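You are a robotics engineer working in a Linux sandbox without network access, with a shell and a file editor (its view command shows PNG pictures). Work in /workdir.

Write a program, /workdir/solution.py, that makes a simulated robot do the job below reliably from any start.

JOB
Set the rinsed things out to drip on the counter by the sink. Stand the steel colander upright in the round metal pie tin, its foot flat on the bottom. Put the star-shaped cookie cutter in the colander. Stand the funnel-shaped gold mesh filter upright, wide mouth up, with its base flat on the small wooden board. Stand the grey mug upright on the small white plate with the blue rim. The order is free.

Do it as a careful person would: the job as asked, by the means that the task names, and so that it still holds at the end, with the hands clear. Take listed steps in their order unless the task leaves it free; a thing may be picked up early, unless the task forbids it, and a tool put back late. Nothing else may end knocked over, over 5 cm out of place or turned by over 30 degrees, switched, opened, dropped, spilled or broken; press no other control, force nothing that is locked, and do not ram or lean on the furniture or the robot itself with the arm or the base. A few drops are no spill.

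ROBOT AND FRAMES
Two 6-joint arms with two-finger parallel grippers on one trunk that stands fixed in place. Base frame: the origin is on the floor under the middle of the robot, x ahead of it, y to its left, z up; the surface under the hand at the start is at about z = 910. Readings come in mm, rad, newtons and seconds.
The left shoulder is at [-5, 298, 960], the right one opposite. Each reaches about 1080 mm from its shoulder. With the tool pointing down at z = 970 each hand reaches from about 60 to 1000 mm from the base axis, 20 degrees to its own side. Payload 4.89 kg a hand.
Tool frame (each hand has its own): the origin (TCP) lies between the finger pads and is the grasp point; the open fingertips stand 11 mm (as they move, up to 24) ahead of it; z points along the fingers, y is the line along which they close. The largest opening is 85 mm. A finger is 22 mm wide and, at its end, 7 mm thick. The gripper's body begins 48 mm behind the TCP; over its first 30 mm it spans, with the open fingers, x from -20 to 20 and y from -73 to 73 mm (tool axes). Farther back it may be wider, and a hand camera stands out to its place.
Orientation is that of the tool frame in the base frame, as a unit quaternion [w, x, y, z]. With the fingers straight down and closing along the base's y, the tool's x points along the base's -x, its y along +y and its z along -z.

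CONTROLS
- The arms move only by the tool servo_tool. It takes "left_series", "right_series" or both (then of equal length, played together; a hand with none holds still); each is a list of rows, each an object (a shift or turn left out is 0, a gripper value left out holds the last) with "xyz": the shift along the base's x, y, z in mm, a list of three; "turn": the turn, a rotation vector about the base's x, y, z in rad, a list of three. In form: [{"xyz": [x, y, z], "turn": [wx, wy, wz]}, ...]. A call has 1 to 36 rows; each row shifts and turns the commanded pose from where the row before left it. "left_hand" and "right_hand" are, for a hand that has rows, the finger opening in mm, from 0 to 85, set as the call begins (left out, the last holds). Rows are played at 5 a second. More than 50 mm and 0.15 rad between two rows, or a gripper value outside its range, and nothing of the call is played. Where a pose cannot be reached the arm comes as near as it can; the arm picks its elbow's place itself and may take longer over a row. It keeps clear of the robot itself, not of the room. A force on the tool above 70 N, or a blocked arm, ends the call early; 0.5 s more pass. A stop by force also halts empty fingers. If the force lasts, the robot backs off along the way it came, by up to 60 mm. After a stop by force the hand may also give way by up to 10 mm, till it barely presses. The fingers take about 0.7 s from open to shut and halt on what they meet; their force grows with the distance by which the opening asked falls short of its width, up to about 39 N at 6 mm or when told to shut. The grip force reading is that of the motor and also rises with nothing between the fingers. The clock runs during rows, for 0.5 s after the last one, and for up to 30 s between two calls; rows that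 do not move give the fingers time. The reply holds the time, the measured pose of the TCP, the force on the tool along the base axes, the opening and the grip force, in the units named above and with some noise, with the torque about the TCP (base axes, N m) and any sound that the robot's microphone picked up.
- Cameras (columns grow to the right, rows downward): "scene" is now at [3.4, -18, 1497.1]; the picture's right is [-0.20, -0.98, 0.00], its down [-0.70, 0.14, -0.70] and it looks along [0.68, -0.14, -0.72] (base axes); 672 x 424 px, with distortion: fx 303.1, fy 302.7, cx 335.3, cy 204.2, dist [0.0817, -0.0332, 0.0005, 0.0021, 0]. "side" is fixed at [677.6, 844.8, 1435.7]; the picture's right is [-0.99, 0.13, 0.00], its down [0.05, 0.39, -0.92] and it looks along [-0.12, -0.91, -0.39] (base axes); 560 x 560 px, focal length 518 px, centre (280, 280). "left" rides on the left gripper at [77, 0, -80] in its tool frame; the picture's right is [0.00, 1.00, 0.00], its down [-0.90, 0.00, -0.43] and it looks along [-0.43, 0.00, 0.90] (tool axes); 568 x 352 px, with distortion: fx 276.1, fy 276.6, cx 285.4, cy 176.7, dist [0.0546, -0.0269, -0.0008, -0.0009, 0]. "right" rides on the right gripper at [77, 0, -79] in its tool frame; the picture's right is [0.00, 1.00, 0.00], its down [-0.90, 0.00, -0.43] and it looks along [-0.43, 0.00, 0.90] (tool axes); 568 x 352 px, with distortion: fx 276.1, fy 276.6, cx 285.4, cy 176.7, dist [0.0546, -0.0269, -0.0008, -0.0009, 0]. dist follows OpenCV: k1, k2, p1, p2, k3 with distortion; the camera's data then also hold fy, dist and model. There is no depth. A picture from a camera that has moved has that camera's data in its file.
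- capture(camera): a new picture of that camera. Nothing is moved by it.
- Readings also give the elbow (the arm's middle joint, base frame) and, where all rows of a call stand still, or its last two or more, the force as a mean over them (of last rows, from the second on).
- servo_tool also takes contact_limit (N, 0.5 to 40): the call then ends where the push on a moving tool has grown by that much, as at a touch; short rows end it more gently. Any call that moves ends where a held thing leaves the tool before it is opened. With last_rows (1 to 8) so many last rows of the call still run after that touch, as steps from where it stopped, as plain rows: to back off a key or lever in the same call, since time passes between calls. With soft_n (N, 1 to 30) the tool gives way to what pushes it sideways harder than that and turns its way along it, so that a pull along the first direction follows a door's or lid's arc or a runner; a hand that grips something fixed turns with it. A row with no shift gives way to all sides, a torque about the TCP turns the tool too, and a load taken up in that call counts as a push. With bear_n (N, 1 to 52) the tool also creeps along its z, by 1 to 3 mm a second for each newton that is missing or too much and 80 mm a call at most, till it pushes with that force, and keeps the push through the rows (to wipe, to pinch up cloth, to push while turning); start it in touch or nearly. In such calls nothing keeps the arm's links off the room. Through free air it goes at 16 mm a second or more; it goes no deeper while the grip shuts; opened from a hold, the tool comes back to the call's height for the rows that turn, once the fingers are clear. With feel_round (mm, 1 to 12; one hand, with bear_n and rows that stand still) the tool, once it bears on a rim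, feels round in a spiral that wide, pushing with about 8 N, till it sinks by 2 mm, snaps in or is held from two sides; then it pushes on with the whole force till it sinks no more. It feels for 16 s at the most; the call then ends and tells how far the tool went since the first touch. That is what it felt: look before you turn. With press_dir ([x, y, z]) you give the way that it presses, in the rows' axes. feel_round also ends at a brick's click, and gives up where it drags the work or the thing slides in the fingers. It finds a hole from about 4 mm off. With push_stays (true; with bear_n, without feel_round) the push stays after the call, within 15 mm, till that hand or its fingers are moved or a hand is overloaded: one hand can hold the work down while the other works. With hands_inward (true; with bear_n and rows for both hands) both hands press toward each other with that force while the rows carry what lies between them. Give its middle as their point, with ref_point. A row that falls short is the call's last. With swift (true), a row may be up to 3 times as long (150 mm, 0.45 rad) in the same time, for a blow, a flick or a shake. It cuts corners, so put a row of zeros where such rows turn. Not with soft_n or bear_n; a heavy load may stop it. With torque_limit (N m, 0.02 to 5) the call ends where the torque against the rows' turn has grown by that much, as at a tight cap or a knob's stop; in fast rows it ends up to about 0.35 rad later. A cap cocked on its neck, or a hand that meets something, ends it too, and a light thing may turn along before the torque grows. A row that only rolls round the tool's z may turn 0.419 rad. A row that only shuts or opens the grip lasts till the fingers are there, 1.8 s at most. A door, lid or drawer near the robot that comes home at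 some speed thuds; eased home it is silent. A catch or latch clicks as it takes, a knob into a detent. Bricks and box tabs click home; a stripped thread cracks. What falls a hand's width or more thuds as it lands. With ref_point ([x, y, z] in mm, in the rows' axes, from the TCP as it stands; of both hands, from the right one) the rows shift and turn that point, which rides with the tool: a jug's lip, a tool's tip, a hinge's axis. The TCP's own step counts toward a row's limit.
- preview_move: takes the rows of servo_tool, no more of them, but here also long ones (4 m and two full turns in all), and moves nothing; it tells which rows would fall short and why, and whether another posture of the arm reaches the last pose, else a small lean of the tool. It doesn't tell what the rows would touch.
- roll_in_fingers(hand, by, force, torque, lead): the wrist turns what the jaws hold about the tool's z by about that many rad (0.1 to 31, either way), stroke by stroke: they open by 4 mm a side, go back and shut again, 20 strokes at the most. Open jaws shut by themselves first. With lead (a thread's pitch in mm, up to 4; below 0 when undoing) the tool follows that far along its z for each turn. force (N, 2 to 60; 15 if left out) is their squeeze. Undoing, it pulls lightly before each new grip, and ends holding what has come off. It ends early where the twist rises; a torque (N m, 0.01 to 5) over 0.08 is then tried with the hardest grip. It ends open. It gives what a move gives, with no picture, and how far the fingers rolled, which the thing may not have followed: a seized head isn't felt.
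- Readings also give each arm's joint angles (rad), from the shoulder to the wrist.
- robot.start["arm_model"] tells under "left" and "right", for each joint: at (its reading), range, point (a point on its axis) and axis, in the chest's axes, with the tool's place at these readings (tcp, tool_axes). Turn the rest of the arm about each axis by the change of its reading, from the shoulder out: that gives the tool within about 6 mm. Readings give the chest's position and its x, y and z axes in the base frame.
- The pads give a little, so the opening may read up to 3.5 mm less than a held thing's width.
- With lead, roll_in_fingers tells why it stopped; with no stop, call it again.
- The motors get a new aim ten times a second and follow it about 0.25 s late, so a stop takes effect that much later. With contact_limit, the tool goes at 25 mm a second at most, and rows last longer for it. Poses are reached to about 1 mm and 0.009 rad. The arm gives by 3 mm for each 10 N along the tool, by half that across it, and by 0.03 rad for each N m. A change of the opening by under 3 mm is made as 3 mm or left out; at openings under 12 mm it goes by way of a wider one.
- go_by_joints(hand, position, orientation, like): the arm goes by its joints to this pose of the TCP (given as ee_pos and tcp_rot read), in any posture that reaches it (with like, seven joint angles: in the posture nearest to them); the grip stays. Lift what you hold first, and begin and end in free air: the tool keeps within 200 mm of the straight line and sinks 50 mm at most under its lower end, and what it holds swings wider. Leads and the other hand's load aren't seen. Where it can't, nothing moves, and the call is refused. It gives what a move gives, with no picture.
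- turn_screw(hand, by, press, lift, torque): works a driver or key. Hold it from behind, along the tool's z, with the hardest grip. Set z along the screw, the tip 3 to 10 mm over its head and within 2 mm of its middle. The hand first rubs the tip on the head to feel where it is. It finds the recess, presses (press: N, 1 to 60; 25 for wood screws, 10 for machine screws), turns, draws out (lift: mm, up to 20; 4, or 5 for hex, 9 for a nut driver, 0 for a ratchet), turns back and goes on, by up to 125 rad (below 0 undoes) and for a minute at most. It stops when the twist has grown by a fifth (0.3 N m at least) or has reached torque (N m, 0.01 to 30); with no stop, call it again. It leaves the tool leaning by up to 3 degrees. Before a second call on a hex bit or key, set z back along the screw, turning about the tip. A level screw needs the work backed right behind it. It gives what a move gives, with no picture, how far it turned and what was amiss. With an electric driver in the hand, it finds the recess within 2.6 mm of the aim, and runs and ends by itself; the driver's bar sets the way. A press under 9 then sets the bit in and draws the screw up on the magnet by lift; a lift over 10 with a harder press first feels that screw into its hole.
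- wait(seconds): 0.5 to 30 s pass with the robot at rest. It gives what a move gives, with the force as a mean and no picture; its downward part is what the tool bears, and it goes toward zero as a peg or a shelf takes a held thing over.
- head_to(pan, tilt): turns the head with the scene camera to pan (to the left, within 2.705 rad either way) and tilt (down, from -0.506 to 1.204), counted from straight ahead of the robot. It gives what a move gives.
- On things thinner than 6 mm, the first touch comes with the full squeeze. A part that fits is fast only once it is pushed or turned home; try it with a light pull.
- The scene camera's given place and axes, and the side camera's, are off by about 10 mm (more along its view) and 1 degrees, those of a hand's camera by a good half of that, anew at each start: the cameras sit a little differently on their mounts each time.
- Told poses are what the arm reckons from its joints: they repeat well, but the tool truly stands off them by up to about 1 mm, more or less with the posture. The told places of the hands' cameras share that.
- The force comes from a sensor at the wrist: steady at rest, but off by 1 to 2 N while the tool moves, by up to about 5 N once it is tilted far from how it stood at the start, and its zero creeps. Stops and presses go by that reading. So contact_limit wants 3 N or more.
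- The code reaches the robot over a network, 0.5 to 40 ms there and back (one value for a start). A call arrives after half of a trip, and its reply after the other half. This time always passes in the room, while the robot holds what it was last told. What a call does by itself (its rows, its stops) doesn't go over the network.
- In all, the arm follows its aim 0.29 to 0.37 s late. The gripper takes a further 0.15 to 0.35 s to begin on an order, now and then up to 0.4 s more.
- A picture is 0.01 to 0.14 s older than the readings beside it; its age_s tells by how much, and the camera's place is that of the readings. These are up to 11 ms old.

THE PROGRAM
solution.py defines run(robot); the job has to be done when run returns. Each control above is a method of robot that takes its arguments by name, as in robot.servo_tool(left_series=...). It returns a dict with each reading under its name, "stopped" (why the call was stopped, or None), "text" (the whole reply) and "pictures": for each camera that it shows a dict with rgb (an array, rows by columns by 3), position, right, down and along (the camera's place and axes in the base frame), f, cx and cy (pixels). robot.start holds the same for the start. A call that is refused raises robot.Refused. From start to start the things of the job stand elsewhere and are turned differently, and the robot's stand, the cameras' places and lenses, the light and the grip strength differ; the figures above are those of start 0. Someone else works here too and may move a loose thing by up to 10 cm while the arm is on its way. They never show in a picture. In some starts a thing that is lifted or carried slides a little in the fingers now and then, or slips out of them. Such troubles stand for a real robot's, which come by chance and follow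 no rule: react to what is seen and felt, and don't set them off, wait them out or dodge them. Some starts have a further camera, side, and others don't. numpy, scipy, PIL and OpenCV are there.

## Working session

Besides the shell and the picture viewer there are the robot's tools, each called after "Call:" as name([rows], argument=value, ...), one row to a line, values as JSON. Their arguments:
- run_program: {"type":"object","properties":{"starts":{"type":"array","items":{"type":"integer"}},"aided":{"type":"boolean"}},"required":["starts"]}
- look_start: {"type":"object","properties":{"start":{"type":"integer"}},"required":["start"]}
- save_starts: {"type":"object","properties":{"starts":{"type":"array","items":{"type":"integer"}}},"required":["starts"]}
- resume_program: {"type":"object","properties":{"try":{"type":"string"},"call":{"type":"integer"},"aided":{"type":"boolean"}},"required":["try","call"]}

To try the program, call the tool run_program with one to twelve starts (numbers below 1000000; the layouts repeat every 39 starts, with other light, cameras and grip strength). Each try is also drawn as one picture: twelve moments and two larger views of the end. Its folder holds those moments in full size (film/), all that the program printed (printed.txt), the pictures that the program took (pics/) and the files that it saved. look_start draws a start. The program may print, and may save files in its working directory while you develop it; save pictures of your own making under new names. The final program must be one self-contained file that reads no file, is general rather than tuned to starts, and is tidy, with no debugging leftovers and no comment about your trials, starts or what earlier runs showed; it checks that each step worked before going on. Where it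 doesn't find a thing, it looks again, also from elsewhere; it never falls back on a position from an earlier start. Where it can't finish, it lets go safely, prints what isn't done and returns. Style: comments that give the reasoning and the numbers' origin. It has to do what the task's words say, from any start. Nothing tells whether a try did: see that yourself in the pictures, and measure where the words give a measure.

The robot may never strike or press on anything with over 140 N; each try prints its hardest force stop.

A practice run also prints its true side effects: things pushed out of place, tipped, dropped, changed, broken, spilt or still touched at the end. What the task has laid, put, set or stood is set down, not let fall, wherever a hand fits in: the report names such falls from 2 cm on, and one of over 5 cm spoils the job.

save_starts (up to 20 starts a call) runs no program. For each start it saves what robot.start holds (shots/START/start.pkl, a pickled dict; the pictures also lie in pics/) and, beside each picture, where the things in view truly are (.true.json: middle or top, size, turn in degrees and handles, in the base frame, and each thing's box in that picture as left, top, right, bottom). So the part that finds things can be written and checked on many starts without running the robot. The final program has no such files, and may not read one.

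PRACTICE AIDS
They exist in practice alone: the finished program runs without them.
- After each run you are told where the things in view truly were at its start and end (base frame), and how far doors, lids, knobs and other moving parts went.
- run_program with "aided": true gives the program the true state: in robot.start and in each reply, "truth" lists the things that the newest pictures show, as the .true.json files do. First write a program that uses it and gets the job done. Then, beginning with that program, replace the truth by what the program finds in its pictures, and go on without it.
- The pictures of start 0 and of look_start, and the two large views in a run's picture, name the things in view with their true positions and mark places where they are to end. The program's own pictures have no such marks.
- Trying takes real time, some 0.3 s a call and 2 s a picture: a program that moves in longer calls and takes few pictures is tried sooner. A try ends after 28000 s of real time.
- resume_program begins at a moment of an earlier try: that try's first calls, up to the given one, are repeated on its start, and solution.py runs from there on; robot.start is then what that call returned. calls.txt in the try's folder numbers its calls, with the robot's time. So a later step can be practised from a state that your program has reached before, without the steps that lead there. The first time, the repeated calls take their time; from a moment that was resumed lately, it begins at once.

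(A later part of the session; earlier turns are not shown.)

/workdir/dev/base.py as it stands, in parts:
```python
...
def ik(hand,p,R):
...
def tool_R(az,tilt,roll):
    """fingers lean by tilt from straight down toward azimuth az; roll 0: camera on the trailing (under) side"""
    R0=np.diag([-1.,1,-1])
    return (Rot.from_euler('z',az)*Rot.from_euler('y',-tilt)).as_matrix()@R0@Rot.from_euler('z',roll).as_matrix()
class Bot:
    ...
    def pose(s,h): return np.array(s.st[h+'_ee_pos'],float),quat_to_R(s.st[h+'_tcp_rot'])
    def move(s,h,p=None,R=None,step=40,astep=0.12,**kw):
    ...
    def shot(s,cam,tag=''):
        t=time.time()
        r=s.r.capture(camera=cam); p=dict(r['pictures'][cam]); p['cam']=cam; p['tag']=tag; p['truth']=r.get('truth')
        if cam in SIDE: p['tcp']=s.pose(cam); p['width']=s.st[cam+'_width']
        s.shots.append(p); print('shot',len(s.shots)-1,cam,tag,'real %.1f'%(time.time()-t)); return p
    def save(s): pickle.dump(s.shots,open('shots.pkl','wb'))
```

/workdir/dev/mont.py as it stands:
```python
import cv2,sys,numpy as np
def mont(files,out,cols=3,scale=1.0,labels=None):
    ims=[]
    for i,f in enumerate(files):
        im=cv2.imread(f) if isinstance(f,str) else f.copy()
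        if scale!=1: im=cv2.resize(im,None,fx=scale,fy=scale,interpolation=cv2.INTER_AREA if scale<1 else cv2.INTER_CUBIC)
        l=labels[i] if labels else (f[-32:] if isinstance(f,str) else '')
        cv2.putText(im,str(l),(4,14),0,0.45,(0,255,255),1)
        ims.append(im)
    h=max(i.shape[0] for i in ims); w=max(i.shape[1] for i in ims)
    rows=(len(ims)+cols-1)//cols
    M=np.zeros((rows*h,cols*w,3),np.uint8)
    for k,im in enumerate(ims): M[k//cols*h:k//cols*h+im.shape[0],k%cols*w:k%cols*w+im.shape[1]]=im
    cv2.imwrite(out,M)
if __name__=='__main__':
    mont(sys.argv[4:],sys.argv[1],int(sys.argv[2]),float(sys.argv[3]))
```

View /workdir/dev/m1.png

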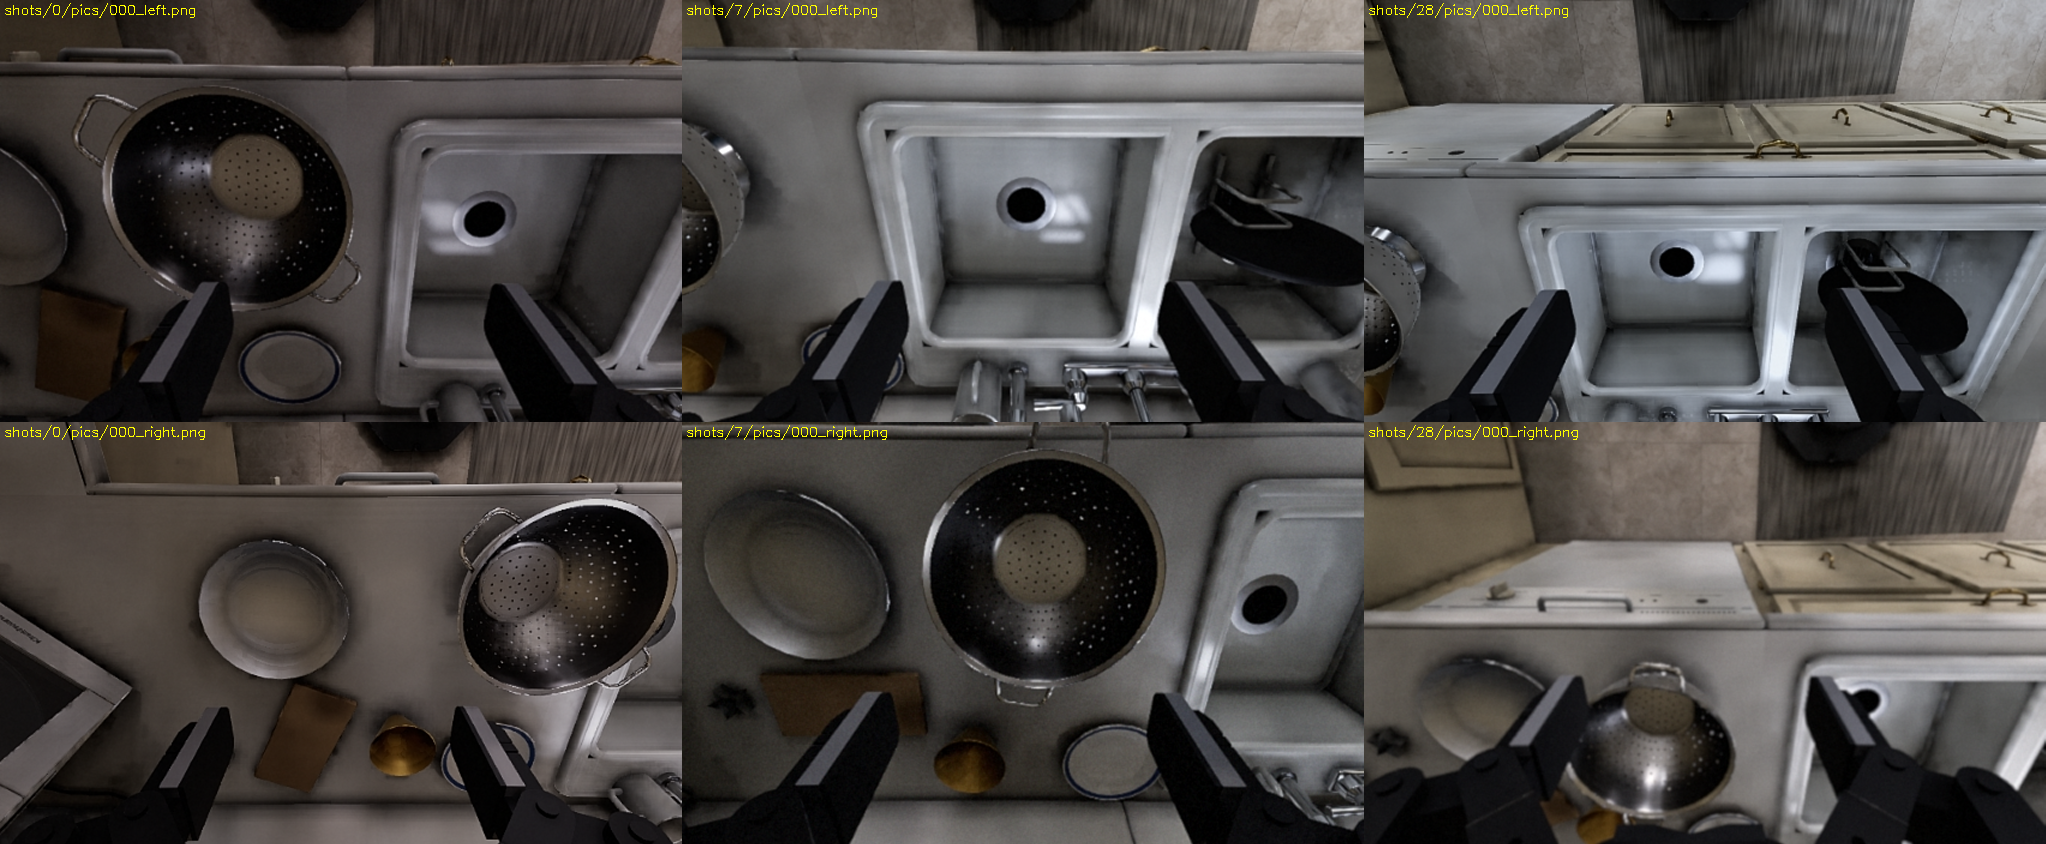

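```bash
cd /workdir; cat > dev/x1.py <<'E'
def run(robot):
    b=Bot(robot); D=np.radians
    print(robot.start.keys())
    b.move('left',[400,330,1250],tool_R(0,0,0))
    b.shot('left','L0')
    b.move('left',[520,330,1200],tool_R(0,D(25),0)); b.shot('left','L1')
    b.move('left',[540,330,1200],tool_R(0,D(60),0)); b.shot('left','L2')
    b.move('left',[540,170,1180],tool_R(0,D(60),0)); b.shot('left','L3')
    b.move('left',[680,240,1100],tool_R(0,D(40),0)); b.shot('left','L4')
    b.move('left',[540,300,1180],tool_R(0,D(40),0))
    b.move('left',[400,420,1250],tool_R(0,D(0),0))
    b.move('right',[420,-370,1100],tool_R(0,0,0)); b.shot('right','R0')
    b.move('right',[520,-370,1150],tool_R(0,D(25),0)); b.shot('right','R1')
    b.move('right',[540,-370,1180],tool_R(0,D(60),0)); b.shot('right','R2')
    b.move('right',[540,-150,1200],tool_R(0,D(60),0)); b.shot('right','R3')
    b.move('right',[520,-450,1200],tool_R(D(-30),D(55),0)); b.shot('right','R4')
    b.move('right',[450,-560,1200],tool_R(D(-20),D(15),0)); b.shot('right','R5')
    b.move('right',[500,-370,1100],tool_R(0,D(30),0))
    b.move('right',[730,-460,1030],tool_R(0,D(25),0)); b.shot('right','R6')
    b.move('right',[700,-200,1060],tool_R(0,D(25),0)); b.shot('right','R7')
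    b.move('right',[730,-20,1090],tool_R(0,D(40),0)); b.shot('right','R8')
    b.move('right',[450,-20,1130],tool_R(0,D(0),0)); b.shot('right','R9')
    b.move('right',[450,-100,1150],tool_R(0,D(0),D(60))); b.shot('right','R10')
    print(b.st['right_joint angles'],ik('right',*b.pose('right')))
    b.move('right',[450,-300,1150],tool_R(0,D(20),D(120)),right_hand=0); b.shot('right','R11')
    print(b.st['right_joint angles'],ik('right',*b.pose('right')))
    b.move('left',[400,420,1250],tool_R(0,D(20),D(60)),left_hand=40); b.shot('left','L5')
    print(b.st['left_joint angles'],ik('left',*b.pose('left')))
    print(b.st['text'])
    r=robot.head_to(pan=-0.2,tilt=0.6); b.shot('scene'); b.shot('side')
    print(robot.preview_move(right_series=[{'xyz':[900,0,0]}]))
    b.save()
E
cat dev/base.py dev/x1.py > solution.py
```

```text
(no output)
```

Call:
run_program(starts=[0], aided=true)

```text
start 0: the program ran to its end; ended at 44 s after 43 calls; force stops 0; side effects: none; picture: runs/003_start0/film.png
truly, at the start (base frame, mm): mesh filter cone middle [720.0, -169.0, 945.0], turned -91.0 degrees; small board middle [754.0, -344.0, 916.0], turned 67.0 degrees; colander middle [445.0, -13.0, 972.0], turned 51.0 degrees; pie tin middle [490.0, -370.0, 927.0], turned -90.0 degrees; star cookie cutter middle [780.0, -504.0, 920.0], turned 143.0 degrees; grey mug middle [859.0, 283.0, 969.0], turned -103.0 degrees; side plate middle [792.0, 7.0, 918.0], turned -109.0 degrees
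truly, at the end (base frame, mm): mesh filter cone middle [720.0, -169.0, 945.0], turned -91.0 degrees; small board middle [754.0, -344.0, 916.0], turned 67.0 degrees; colander middle [445.0, -13.0, 972.0], turned 51.0 degrees; pie tin middle [490.0, -370.0, 927.0], turned -90.0 degrees; star cookie cutter middle [780.0, -504.0, 920.0], turned 143.0 degrees; grey mug middle [859.0, 283.0, 969.0], turned -103.0 degrees; side plate middle [792.0, 7.0, 918.0], turned -109.0 degrees; faucet spout middle [789.0, 511.0, 1135.0], turned to 0.0 degrees (shut 0.0, open 95.0); dishwasher dial middle [322.0, -385.0, 762.0], turned to -0.0 degrees (shut 0.0, open 210.0)
truly, parts that move: faucet spout turns from 0 (shut) to 95 (open) degrees: 0 at the start, 0 to 0 on the way, 0 at the end; cold tap turns from 0 (shut) to 80 (open) degrees: 0 at the start, 0 to 0 on the way, 0 at the end; dishwasher dial turns from 0 (shut) to 210 (open) degrees: -0 at the start, -0 to -0 on the way, -0 at the end; microwave door turns from 0 (shut) to 100 (open) degrees: 0 at the start, 0 to 0 on the way, 0 at the end; disposal switch turns from -18 (shut) to 18 (open) degrees: -18 at the start, -18 to -18 on the way, -18 at the end; sink light switch turns from -18 (shut) to 18 (open) degrees: -18 at the start, -18 to -18 on the way, -18 at the end; microwave power dial turns from 0 (shut) to 180 (open) degrees: 180 at the start, 180 to 180 on the way, 180 at the end; microwave timer dial turns from 0 (shut) to 300 (open) degrees: 0 at the start, 0 to 0 on the way, 0 at the end
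ght_tcp_rot: [0.086, 0.853, 0.493, 0.147]
right_contact_force: [1.0, 0.4, 0.5]
right_wrist_torque: [-0.02, 0.17, -0.02]
right_width: 0.0
right_finger_force: 28.7
right_joint angles: [-0.042, -0.445, 0.0, 2.012, 1.909, 1.559, 2.054]
right_elbow: [-123.0, -405.1, 1343.9]
left joints allow a turn about the tool's z of: [1.396, -4.538]
chest position: [0.2, 0.0, 960.0]
chest axes: [[1.0, 0.0, 0.0], [0.0, 1.0, 0.0], [0.0, 0.0, 1.0]]
head pan, tilt: [-0.197, 0.799]
hardest press of base, trunk or arm so far: 35 N
stops so far: 1
shot 18 scene  real 0.6
shot 19 side  real 0.5
{'stopped': None, 'text': 'right hand would fall short: row 1 (row 1: joint 3 at its end (1 is at the shoulder); short by 389.0 mm and 0.0 rad; no clear posture reaches the last pose from here)', 'right hand would fall short': 'row 1 (row 1: joint 3 at its end (1 is at the shoulder); short by 389.0 mm and 0.0 rad; no clear posture reaches the last pose from here)', 'truth': [{'name': 'mesh filter cone', 'centre': [720.0, -169.0, 945.0], 'size': [112.0, 107.0, 69.0], 'yaw': -91.0, 'tilt': 0, 'foot_top_z': [910.0, 979.0]}, {'name': 'small board', 'centre': [754.0, -344.0, 916.0], 'size': [120.0, 240.0, 12.0], 'yaw': 67.0, 'tilt': 0, 'foot_top_z': [910.0, 922.0]}, {'name': 'colander', 'centre': [445.0, -13.0, 972.0], 'size': [300.0, 236.0, 125.0], 'yaw': 51.0, 'tilt': 0, 'foot_top_z': [910.0, 1035.0], 'handles': [[537.0, 102.0, 1031.0], [353.0, -128.0, 1031.0]]}, {'name': 'pie tin', 'centre': [490.0, -370.0, 927.0], 'size': [220.0, 209.0, 34.0], 'yaw': -90.0, 'tilt': 0, 'foot_top_z': [910.0, 944.0]}, {'name': 'star cookie cutter', 'centre': [780.0, -504.0, 920.0], 'size': [55.0, 58.0, 20.0], 'yaw': 143.0, 'tilt': 0, 'foot_top_z': [910.0, 930.0]}, {'name': 'grey mug', 'centre': [859.0, 283.0, 969.0], 'size': [117.0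, 78.0, 95.0], 'yaw': -103.0, 'tilt': 0, 'foot_top_z': [921.0, 1016.0], 'handles': [[847.0, 233.0, 975.0]]}, {'name': 'side plate', 'centre': [792.0, 7.0, 918.0], 'size': [163.0, 163.0, 17.0], 'yaw': -109.0, 'tilt': 0, 'foot_top_z': [910.0, 927.0]}, {'name': 'faucet spout', 'centre': [789.0, 511.0, 1135.0], 'handles': [[774.0, 496.0, 1209.0]], 'moves': 'turns', 'axis': [0.0, 0.0, -1.0], 'pivot': [845.0, 570.0, 921.0], 'now': 0.0, 'shut_open': [0.0, 95.0]}, {'name': 'dishwasher dial', 'centre': [322.0, -385.0, 762.0], 'handles': [[312.0, -385.0, 762.0]], 'moves': 'turns', 'axis': [1.0, 0.0, 0.0], 'pivot': [331.0, -385.0, 762.0], 'now': -0.0, 'shut_open': [0.0, 210.0]}], 'pictures': {}}
```

```bash
cd /workdir; ls runs/003_start0 runs/003_start0/pics | head -40; cut -c1-260 runs/003_start0/printed.txt | grep -v "^shot" | head -50; head -8 runs/003_start0/calls.txt | cut -c1-250
```

```text
runs/003_start0:
calls.txt
film
film.png
pics
printed.txt
shots.pkl
solution.py

runs/003_start0/pics:
000_left.json
000_left.png
000_right.json
000_right.png
000_scene.json
000_scene.png
000_side.json
000_side.png
002_left.json
002_left.png
004_left.json
004_left.png
007_left.json
007_left.png
009_left.json
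009_left.png
011_left.json
011_left.png
016_right.json
016_right.png
018_right.json
018_right.png
021_right.json
021_right.png
023_right.json
023_right.png
025_right.json
025_right.png
028_right.json
028_right.png
dict_keys(['stopped', 'text', 't', 'left_ee_pos', 'left_tcp_rot', 'left_contact_force', 'left_wrist_torque', 'left_width', 'left_finger_force', 'left_joint angles', 'left_elbow', 'right_ee_pos', 'right_tcp_rot', 'right_contact_force', 'right_wrist_torque', 'ri
move left [ 400.  330. 1250.] err [-1.   0.5 -0.1] 0.006 F [0.3, -0.7, 0.9] w 85.3 None [] t 1.8 real 2.0
move left [ 520.  330. 1200.] err [ 0.1 -0.3  0.9] 0.002 F [0.3, 0.5, 0.7] w 85.3 None [] t 3.2 real 1.5
move left [ 540.  330. 1200.] err [-0.2  0.  -0.7] 0.004 F [0.0, 1.1, 0.8] w 85.3 None [] t 5.0 real 1.9
move left [ 540.  170. 1180.] err [ 0.3 -0.1 -0.5] 0.009 F [-1.1, 1.3, 0.9] w 85.3 None [] t 6.6 real 1.6
move left [ 680.  240. 1100.] err [-0.7  0.7  0.5] 0.008 F [0.1, 1.1, 1.0] w 85.3 None [] t 8.2 real 1.6
move left [ 540.  300. 1180.] err [ 0.1 -0.3 -1. ] 0.002 F [1.0, 1.0, 1.0] w 85.3 None [] t 9.8 real 1.7
move left [ 400.  420. 1250.] err [0.1 0.2 0.4] 0.005 F [1.0, 0.1, 0.1] w 85.3 None [] t 11.6 real 1.9
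move right [ 420. -370. 1100.] err [-0.6  0.2  0.2] 0.006 F [0.0, 0.3, 0.9] w 85.3 None [] t 13.4 real 2.1
move right [ 520. -370. 1150.] err [1. 0. 0.] 0.003 F [1.0, -0.3, 0.0] w 85.3 None [] t 14.8 real 1.7
move right [ 540. -370. 1180.] err [0.  0.3 0.1] 0.012 F [1.3, 0.7, 0.1] w 85.3 None [] t 16.6 real 2.0
move right [ 540. -150. 1200.] err [-0.6 -0.3 -0.4] 0.003 F [1.0, 0.5, -0.2] w 85.3 None [] t 18.4 real 2.0
move right [ 520. -450. 1200.] err [ 0.1 -0.6  0.5] 0.007 F [1.5, 0.9, -0.1] w 85.3 None [] t 20.6 real 2.2
move right [ 450. -560. 1200.] err [0.2 0.3 0.1] 0.003 F [1.0, 0.6, 0.2] w 85.3 None [] t 22.6 real 2.0
move right [ 500. -370. 1100.] err [ 0.2  0.3 -0.4] 0.009 F [0.9, 0.3, 0.1] w 85.3 None [] t 24.4 real 1.8
move right [ 730. -460. 1030.] err [-17.1   4.4  -2.5] 0.008 F [1.2, 0.1, 0.1] w 85.3 stopped in row 7 (right hand): the arm was blocked (hand on something outside); the commanded pose is now the measured one [] t 27.4 real 2.9
move right [ 700. -200. 1060.] err [ 0.1 -1.3 -0.2] 0.003 F [0.8, 0.1, -0.2] w 85.3 None [] t 30.3 real 2.7
move right [ 730.  -20. 1090.] err [-0.2  0.7 -0.3] 0.009 F [1.1, 0.2, 0.2] w 85.3 None [] t 32.0 real 1.9
move right [ 450.  -20. 1130.] err [ 0.4  1.  -0.6] 0.006 F [-0.2, -0.5, 0.5] w 85.3 None [] t 35.1 real 3.1
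move right [ 450. -100. 1150.] err [ 0.5 -0.6  0.4] 0.003 F [-0.2, 0.3, 0.1] w 85.3 None [] t 37.5 real 2.5
[0.417, -0.016, 0.0, 1.567, 1.555, 1.571, 1.466] [ 0.41695121 -0.01462638  1.56714307  1.55530942  1.57123565  1.46590476]
move right [ 450. -300. 1150.] err [-0.3  0.6  0.4] 0.006 F [0.3, 0.5, 0.2] w 0.0 None [] t 40.1 real 3.3
[-0.044, -0.447, 0.0, 2.014, 1.909, 1.555, 2.054] [-0.04421123 -0.4464108   2.01372928  1.90992545  1.55548309  2.05469088]
move left [ 400.  420. 1250.] err [ 0.4 -0.5 -0.6] 0.006 F [0.6, 0.2, 0.5] w 40.0 None [] t 42.7 real 3.4
[-0.545, -0.606, 0.0, 1.819, 1.513, 1.393, -1.571] [-0.54385893 -0.60705053  1.81842573  1.51431724  1.39398765 -1.56944438]
t: 42.7
left_ee_pos: [400.4, 419.5, 1249.4]
left_tcp_rot: [0.15, 0.495, 0.852, 0.088]
left_contact_force: [0.6, 0.2, 0.5]
left_wrist_torque: [-0.02, 0.12, 0.01]
left_width: 40.0
left_finger_force: 0.0
left_joint angles: [-0.545, -0.606, 0.0, 1.819, 1.513, 1.393, -1.571]
left_elbow: [-144.1, 288.9, 1308.9]
right_ee_pos: [449.8, -299.1, 1150.3]
right_tcp_rot: [0.086, 0.853, 0.493, 0.147]
right_contact_force: [1.0, 0.4, 0.5]
right_wrist_torque: [-0.02, 0.17, -0.02]
right_width: 0.0
right_finger_force: 28.7
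right_joint angles: [-0.042, -0.445, 0.0, 2.012, 1.909, 1.559, 2.054]
right_elbow: [-123.0, -405.1, 1343.9]
left joints allow a turn about the tool's z of: [1.396, -4.538]
chest position: [0.2, 0.0, 960.0]
chest axes: [[1.0, 0.0, 0.0], [0.0, 1.0, 0.0], [0.0, 0.0, 1.0]]
head pan, tilt: [-0.197, 0.799]
hardest press of base, trunk or arm so far: 35 N
stops so far: 1
{'stopped': None, 'text': 'right hand would fall short: row 1 (row 1: joint 3 at its end (1 is at the shoulder); short by 389.0 mm and 0.0 rad; no clear posture reaches the last pose from here)', 'right hand would fall short': 'row 1 (row 1: joint 3 at its end
1 1.8 s servo_tool
2 1.8 s capture
3 3.2 s servo_tool
4 3.2 s capture
5 5.0 s servo_tool
6 5.0 s capture
7 6.6 s servo_tool
8 6.6 s capture
```

View /workdir/runs/003_start0/film.png

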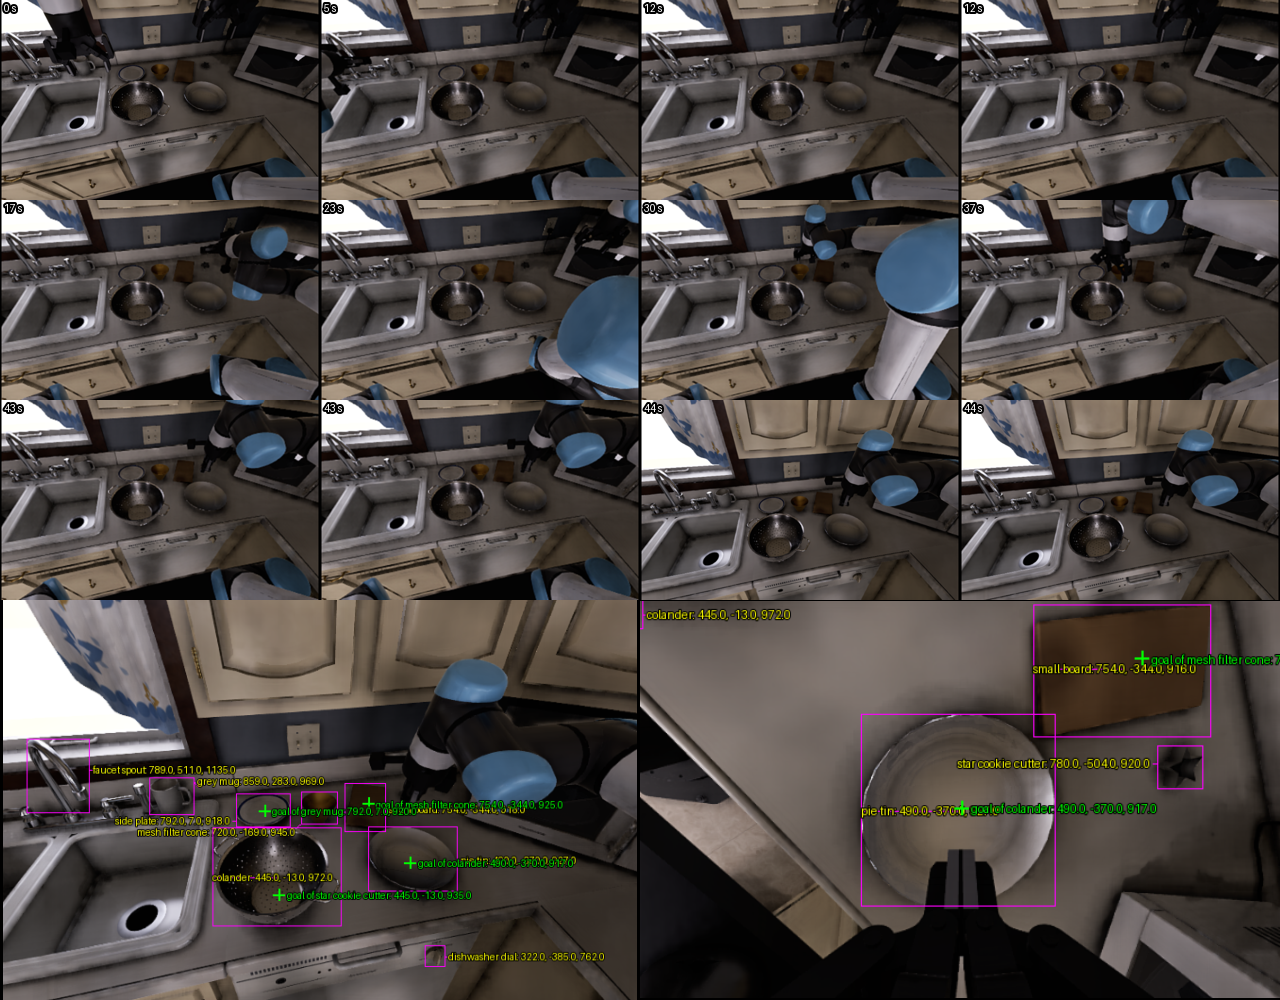

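```bash
cd /workdir; cat > dev/vis.py <<'E'
import sys; sys.path.insert(0,'/workdir/dev')
import numpy as np, cv2, pickle, json, glob
from mont import mont
def camR(p): return np.array([p['right'],p['down'],p['along']],float)
def K(p): return np.array([[p['f'],0,p['cx']],[0,p.get('fy',p['f']),p['cy']],[0,0,1.]])
def dist(p): return np.array(p.get('dist',np.zeros(5)),float)
def proj(p,X):
    X=np.asarray(X,float); c=(X.reshape(-1,3)-p['position'])@camR(p).T
    uv,_=cv2.projectPoints(c,np.zeros(3),np.zeros(3),K(p),dist(p)); uv=uv.reshape(-1,2)
    bad=(c[:,2]<5)|(np.hypot(c[:,0],c[:,1])>1.5*c[:,2]); uv[bad]=np.nan
    return uv.reshape(X.shape[:-1]+(2,))
def ray(p,uv):
    n=cv2.undistortPoints(np.array(uv,float).reshape(-1,1,2),K(p),dist(p)).reshape(-1,2)
    d=np.c_[n,np.ones(len(n))]@camR(p); return d/np.linalg.norm(d,axis=1,keepdims=True)
def hit(p,uv,val,ax=2):
    d=ray(p,uv); o=np.array(p['position'],float); return o+d*((val-o[ax])/d[:,ax])[:,None]
def tri(obs):
    A=np.zeros((3,3));b=np.zeros(3)
    for p,uv in obs:
        d=ray(p,uv)[0];M=np.eye(3)-np.outer(d,d);A+=M;b+=M@np.array(p['position'],float)
    X=np.linalg.solve(A,b); return X,[np.round(proj(p,X)-uv,1) for p,uv in obs]
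def bright(rgb,g=0.6):
    return (255*(rgb[...,::-1]/255.)**g).astype(np.uint8)
def grid(im,step=50):
    im=im.copy()
    for x in range(0,im.shape[1],step): cv2.line(im,(x,0),(x,5),(0,255,0)); cv2.putText(im,str(x),(x+1,im.shape[0]-3),0,0.3,(0,255,0))
    for y in range(0,im.shape[0],step): cv2.line(im,(0,y),(5,y),(0,255,0)); cv2.putText(im,str(y),(im.shape[1]-22,y+3),0,0.3,(0,255,0))
    return im
def polyline(im,p,X,col=(0,255,0),s=1,closed=False,sub=1):
    X=np.asarray(X,float)
    if closed: X=np.vstack([X,X[:1]])
    if sub>1: X=np.vstack([np.linspace(a,b,sub) for a,b in zip(X[:-1],X[1:])])
    uv=(proj(p,X)+0.5)*s-0.5
    for a,b in zip(uv[:-1],uv[1:]):
        if np.isfinite(a).all() and np.isfinite(b).all(): cv2.line(im,tuple((a*16).astype(int).tolist()),tuple((b*16).astype(int).tolist()),col,1,cv2.LINE_AA,4)
E
python3 - <<'E'
import sys; sys.path.insert(0,'dev')
from vis import *
S=pickle.load(open('runs/003_start0/shots.pkl','rb'))
mont([grid(bright(p['rgb'])) for p in S[:9]],'dev/m1.png',3,1,[f"{i} {p['tag']}" for i,p in enumerate(S)][:9])
mont([grid(bright(p['rgb'])) for p in S[9:18]],'dev/m2.png',3,1,[f"{i} {p['tag']}" for i,p in enumerate(S)][9:18])
E
```

```text
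(no output)
```

View /workdir/dev/m1.png

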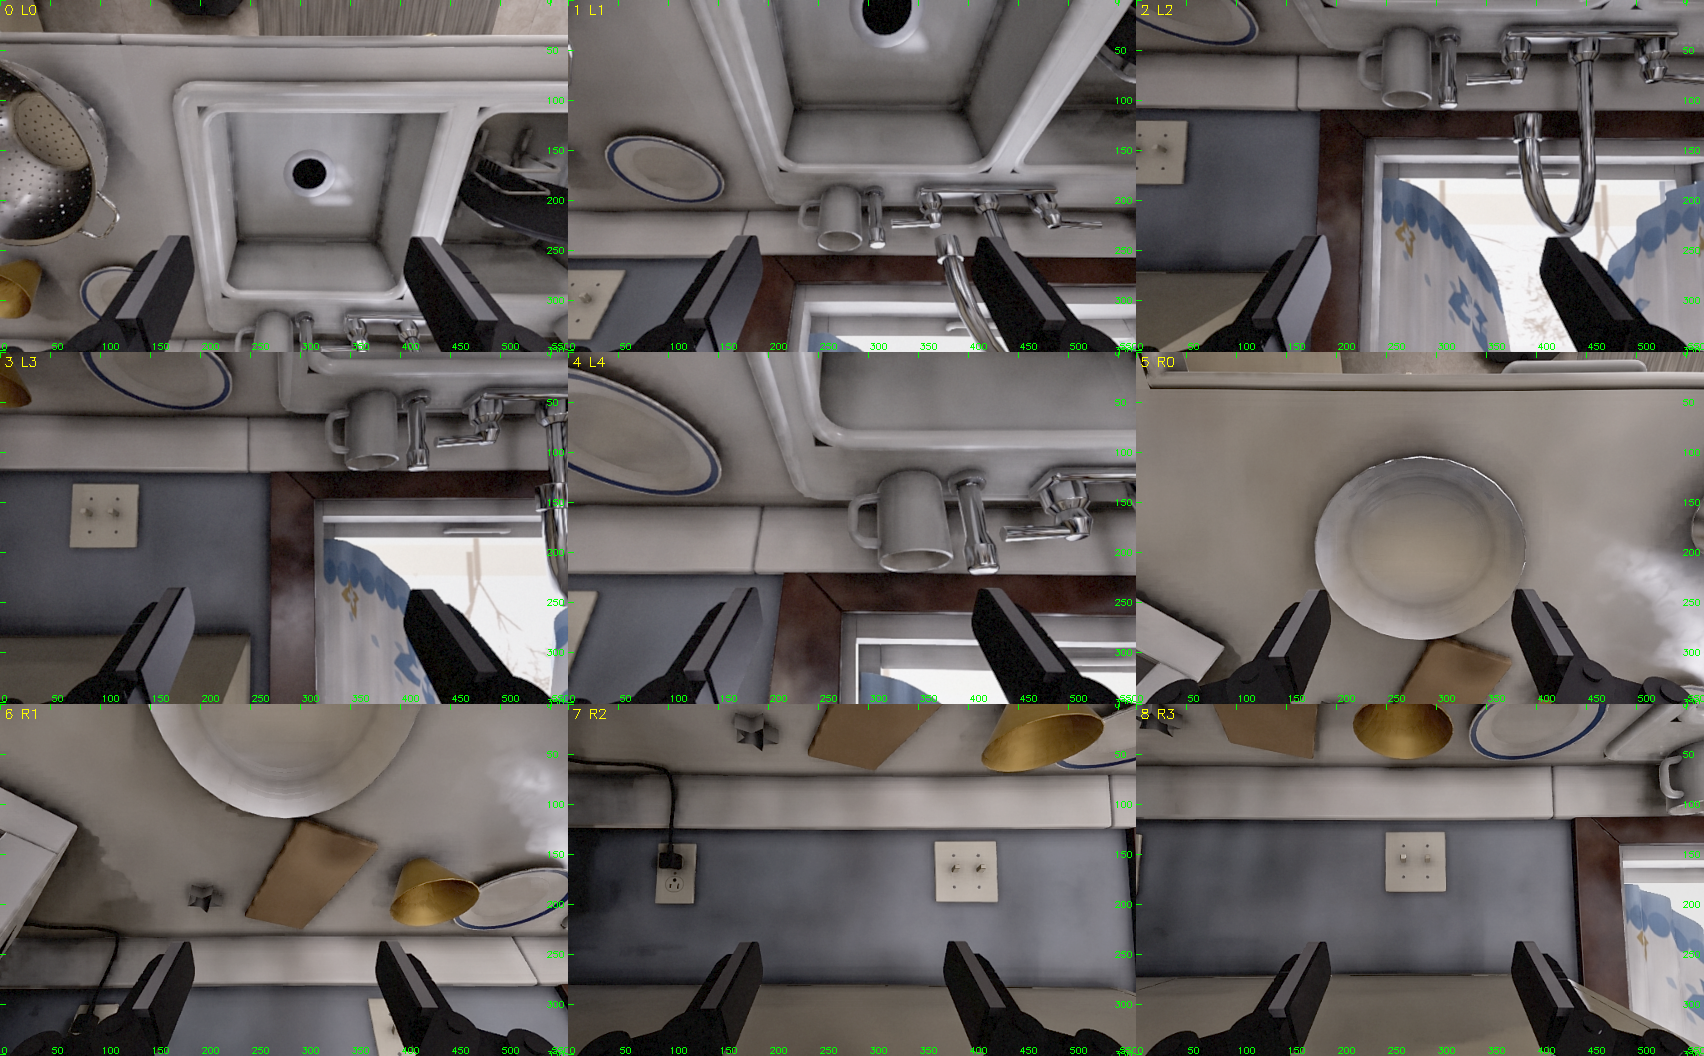

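View /workdir/dev/m2.png

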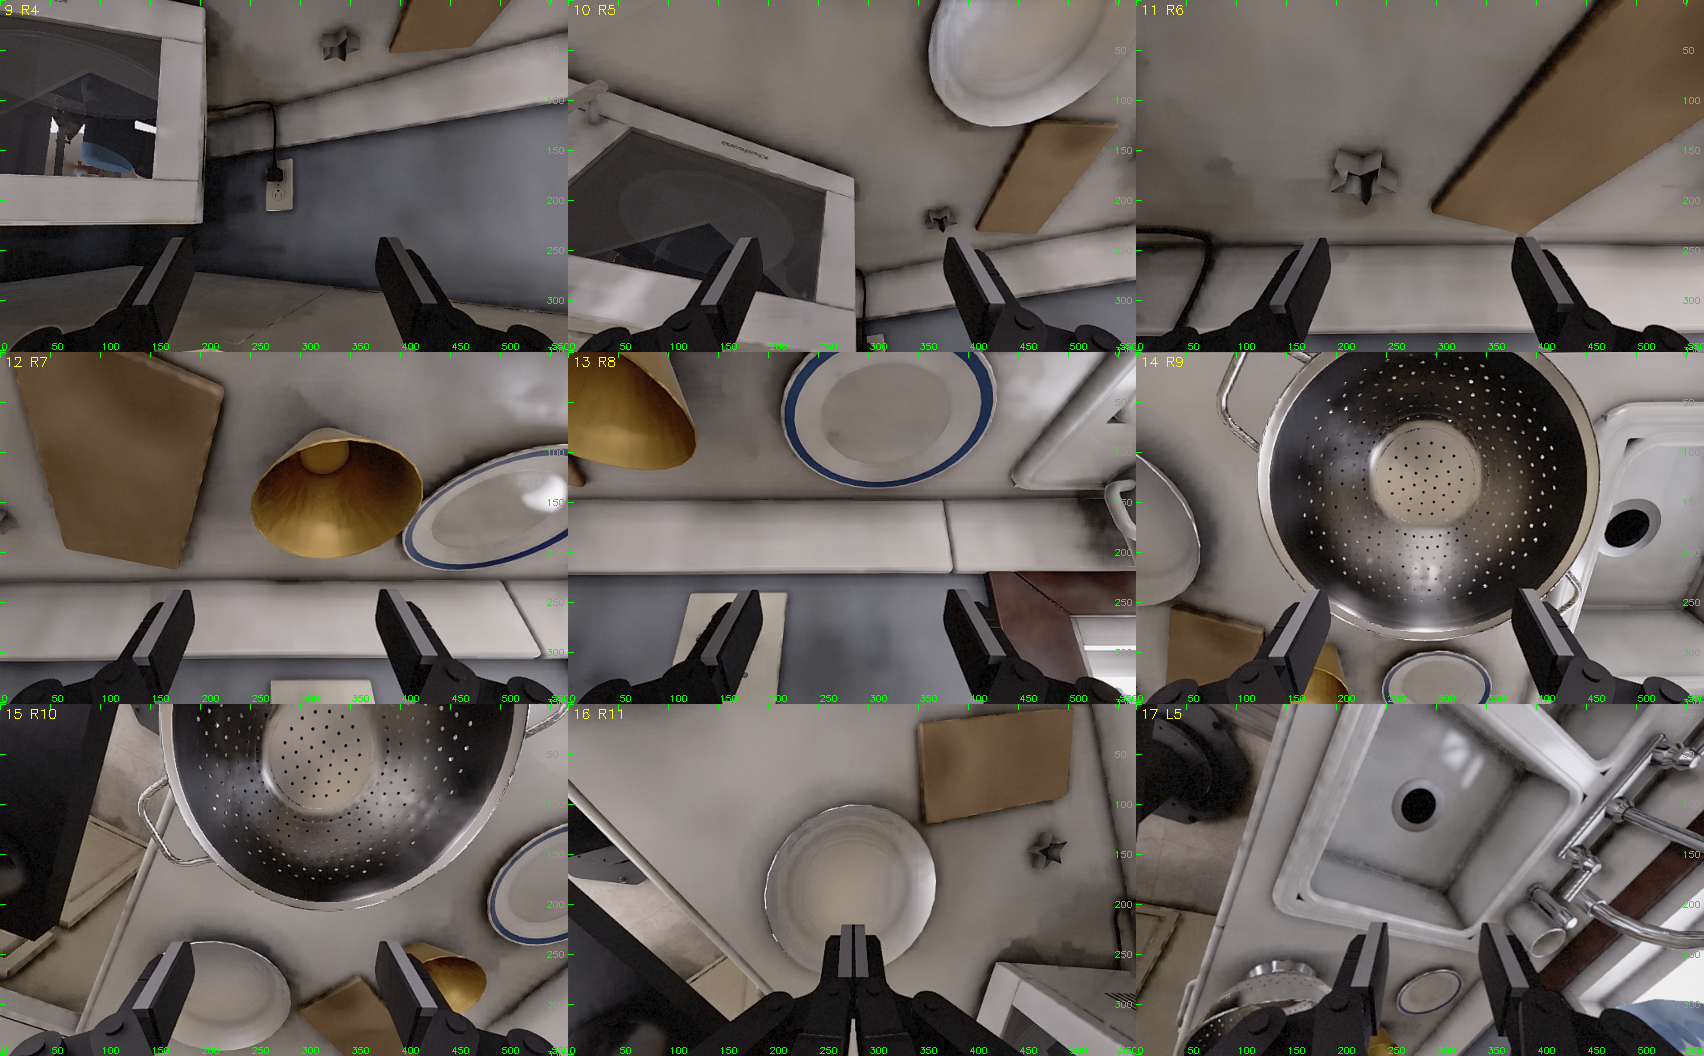

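```bash
cd /workdir; python3 - <<'E'
import sys; sys.path.insert(0,'dev')
from vis import *
np.set_printoptions(precision=0,suppress=True)
S=pickle.load(open('runs/003_start0/shots.pkl','rb'))
print('front edge',hit(S[5],[(300,23),(300,37),(15,37),(5,22)],910),hit(S[0],[(300,36),(300,46)],910))
print('backsplash base',[hit(S[i],[uv],910)[0] for i,uv in [(7,(300,70)),(8,(300,63)),(6,(300,232)),(11,(300,242)),(12,(300,228)),(13,(300,147))]])
print('seam bottom',tri([(S[3],(247,64)),(S[4],(195,154)),(S[1],(182,211)),(S[2],(161,54)),(S[8],(418,62)),(S[13],(376,148))]))
print('seam top',tri([(S[3],(248,119)),(S[4],(187,222)),(S[2],(162,110)),(S[8],(417,115)),(S[13],(384,220))]))
print('switch plate',tri([(S[3],(138,132)),(S[2],(52,121)),(S[7],(429,137)),(S[8],(310,127))]))
print('window frame corner',tri([(S[3],(271,120)),(S[4],(214,222)),(S[2],(185,112)),(S[8],(440,114)),(S[13],(417,221))]))
print('microwave low',tri([(S[5],(88,296)),(S[6],(77,123)),(S[10],(286,178)),(S[16],(430,259))]))
print('sprayer top',tri([(S[1],(310,245)),(S[2],(313,105)),(S[3],(419,115)),(S[4],(416,217))]))
print('sprayer base',tri([(S[1],(308,191)),(S[2],(312,38)),(S[3],(416,45)),(S[4],(400,128))]))
print('tap lever end',tri([(S[1],(324,224)),(S[2],(331,79)),(S[3],(438,92)),(S[4],(434,183))]))
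print('spout mouth',tri([(S[1],(379,237)),(S[2],(391,116)),(S[3],(552,134))]))
print('sink corners',hit(S[0],[(180,84),(173,100),(560,83),(207,335),(199,107),(219,296),(447,111),(402,296)],921),hit(S[4],[(236,148)],915), hit(S[13],[(446,133)],915))
for x in (930,940,950): print(x,'cab',hit(S[7],[(300,281)],x,0),hit(S[8],[(300,271)],x,0),hit(S[3],[(250,284)],x,0))
mont([grid(cv2.resize(bright(S[18]['rgb']),None,fx=1,fy=1)),grid(bright(S[19]['rgb']))],'dev/m1.png',2,1.5)
E
```

```text
front edge [[ 327. -358.  910.]
 [ 338. -358.  910.]
 [ 340. -600.  910.]
 [ 328. -604.  910.]] [[314. 348. 910.]
 [326. 349. 910.]]
backsplash base [array([ 946., -348.,  910.]), array([ 956., -121.,  910.]), array([ 941., -341.,  910.]), array([ 931., -437.,  910.]), array([ 936., -181.,  910.]), array([943.,  -3., 910.])]
seam bottom (array([940., 100., 909.]), [array([-1.,  2.]), array([-0.,  1.]), array([-1.,  1.]), array([2., 3.]), array([ 0., -4.]), array([ 1., -3.])])
seam top (array([ 950.,  100., 1009.]), [array([-1.,  2.]), array([-0., -0.]), array([1., 1.]), array([-0., -3.]), array([2., 1.])])
switch plate (array([ 953., -104., 1034.]), [array([-0.,  1.]), array([1., 2.]), array([ 1., -2.]), array([-1., -2.])])
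window frame corner (array([ 950.,  141., 1010.]), [array([-3.,  1.]), array([2., 0.]), array([ 0., -0.]), array([-1., -2.]), array([3., 1.])])
microwave low (array([ 626., -618.,  928.]), [array([-4.,  1.]), array([-5., -6.]), array([ 3., -2.]), array([ 5., -3.])])
sprayer top (array([ 844.,  372., 1033.]), [array([ 1., -1.]), array([-0.,  1.]), array([-1.,  1.]), array([0., 0.])])
sprayer base (array([843., 372., 926.]), [array([-1.,  0.]), array([ 1., -1.]), array([1., 1.]), array([-1., -0.])])
tap lever end (array([840., 398., 997.]), [array([ 0., -1.]), array([-1.,  2.]), array([-2., -1.]), array([ 2., -0.])])
spout mouth (array([ 709.,  438., 1091.]), [array([-0.,  0.]), array([0., 1.]), array([ 1., -2.])])
sink corners [[374. 181. 921.]
 [396. 167. 921.]
 [375. 708. 921.]
 [907. 154. 921.]
 [406. 203. 921.]
 [789. 192. 921.]
 [412. 564. 921.]
 [786. 565. 921.]] [[907. 169. 915.]] [[903. 169. 915.]]
930 cab [[ 930. -348. 1297.]] [[ 930. -124. 1299.]] [[ 930.  110. 1305.]]
940 cab [[ 940. -348. 1300.]] [[ 940. -124. 1302.]] [[ 940.  109. 1308.]]
950 cab [[ 950. -347. 1303.]] [[ 950. -123. 1304.]] [[ 950.  108. 1311.]]
```

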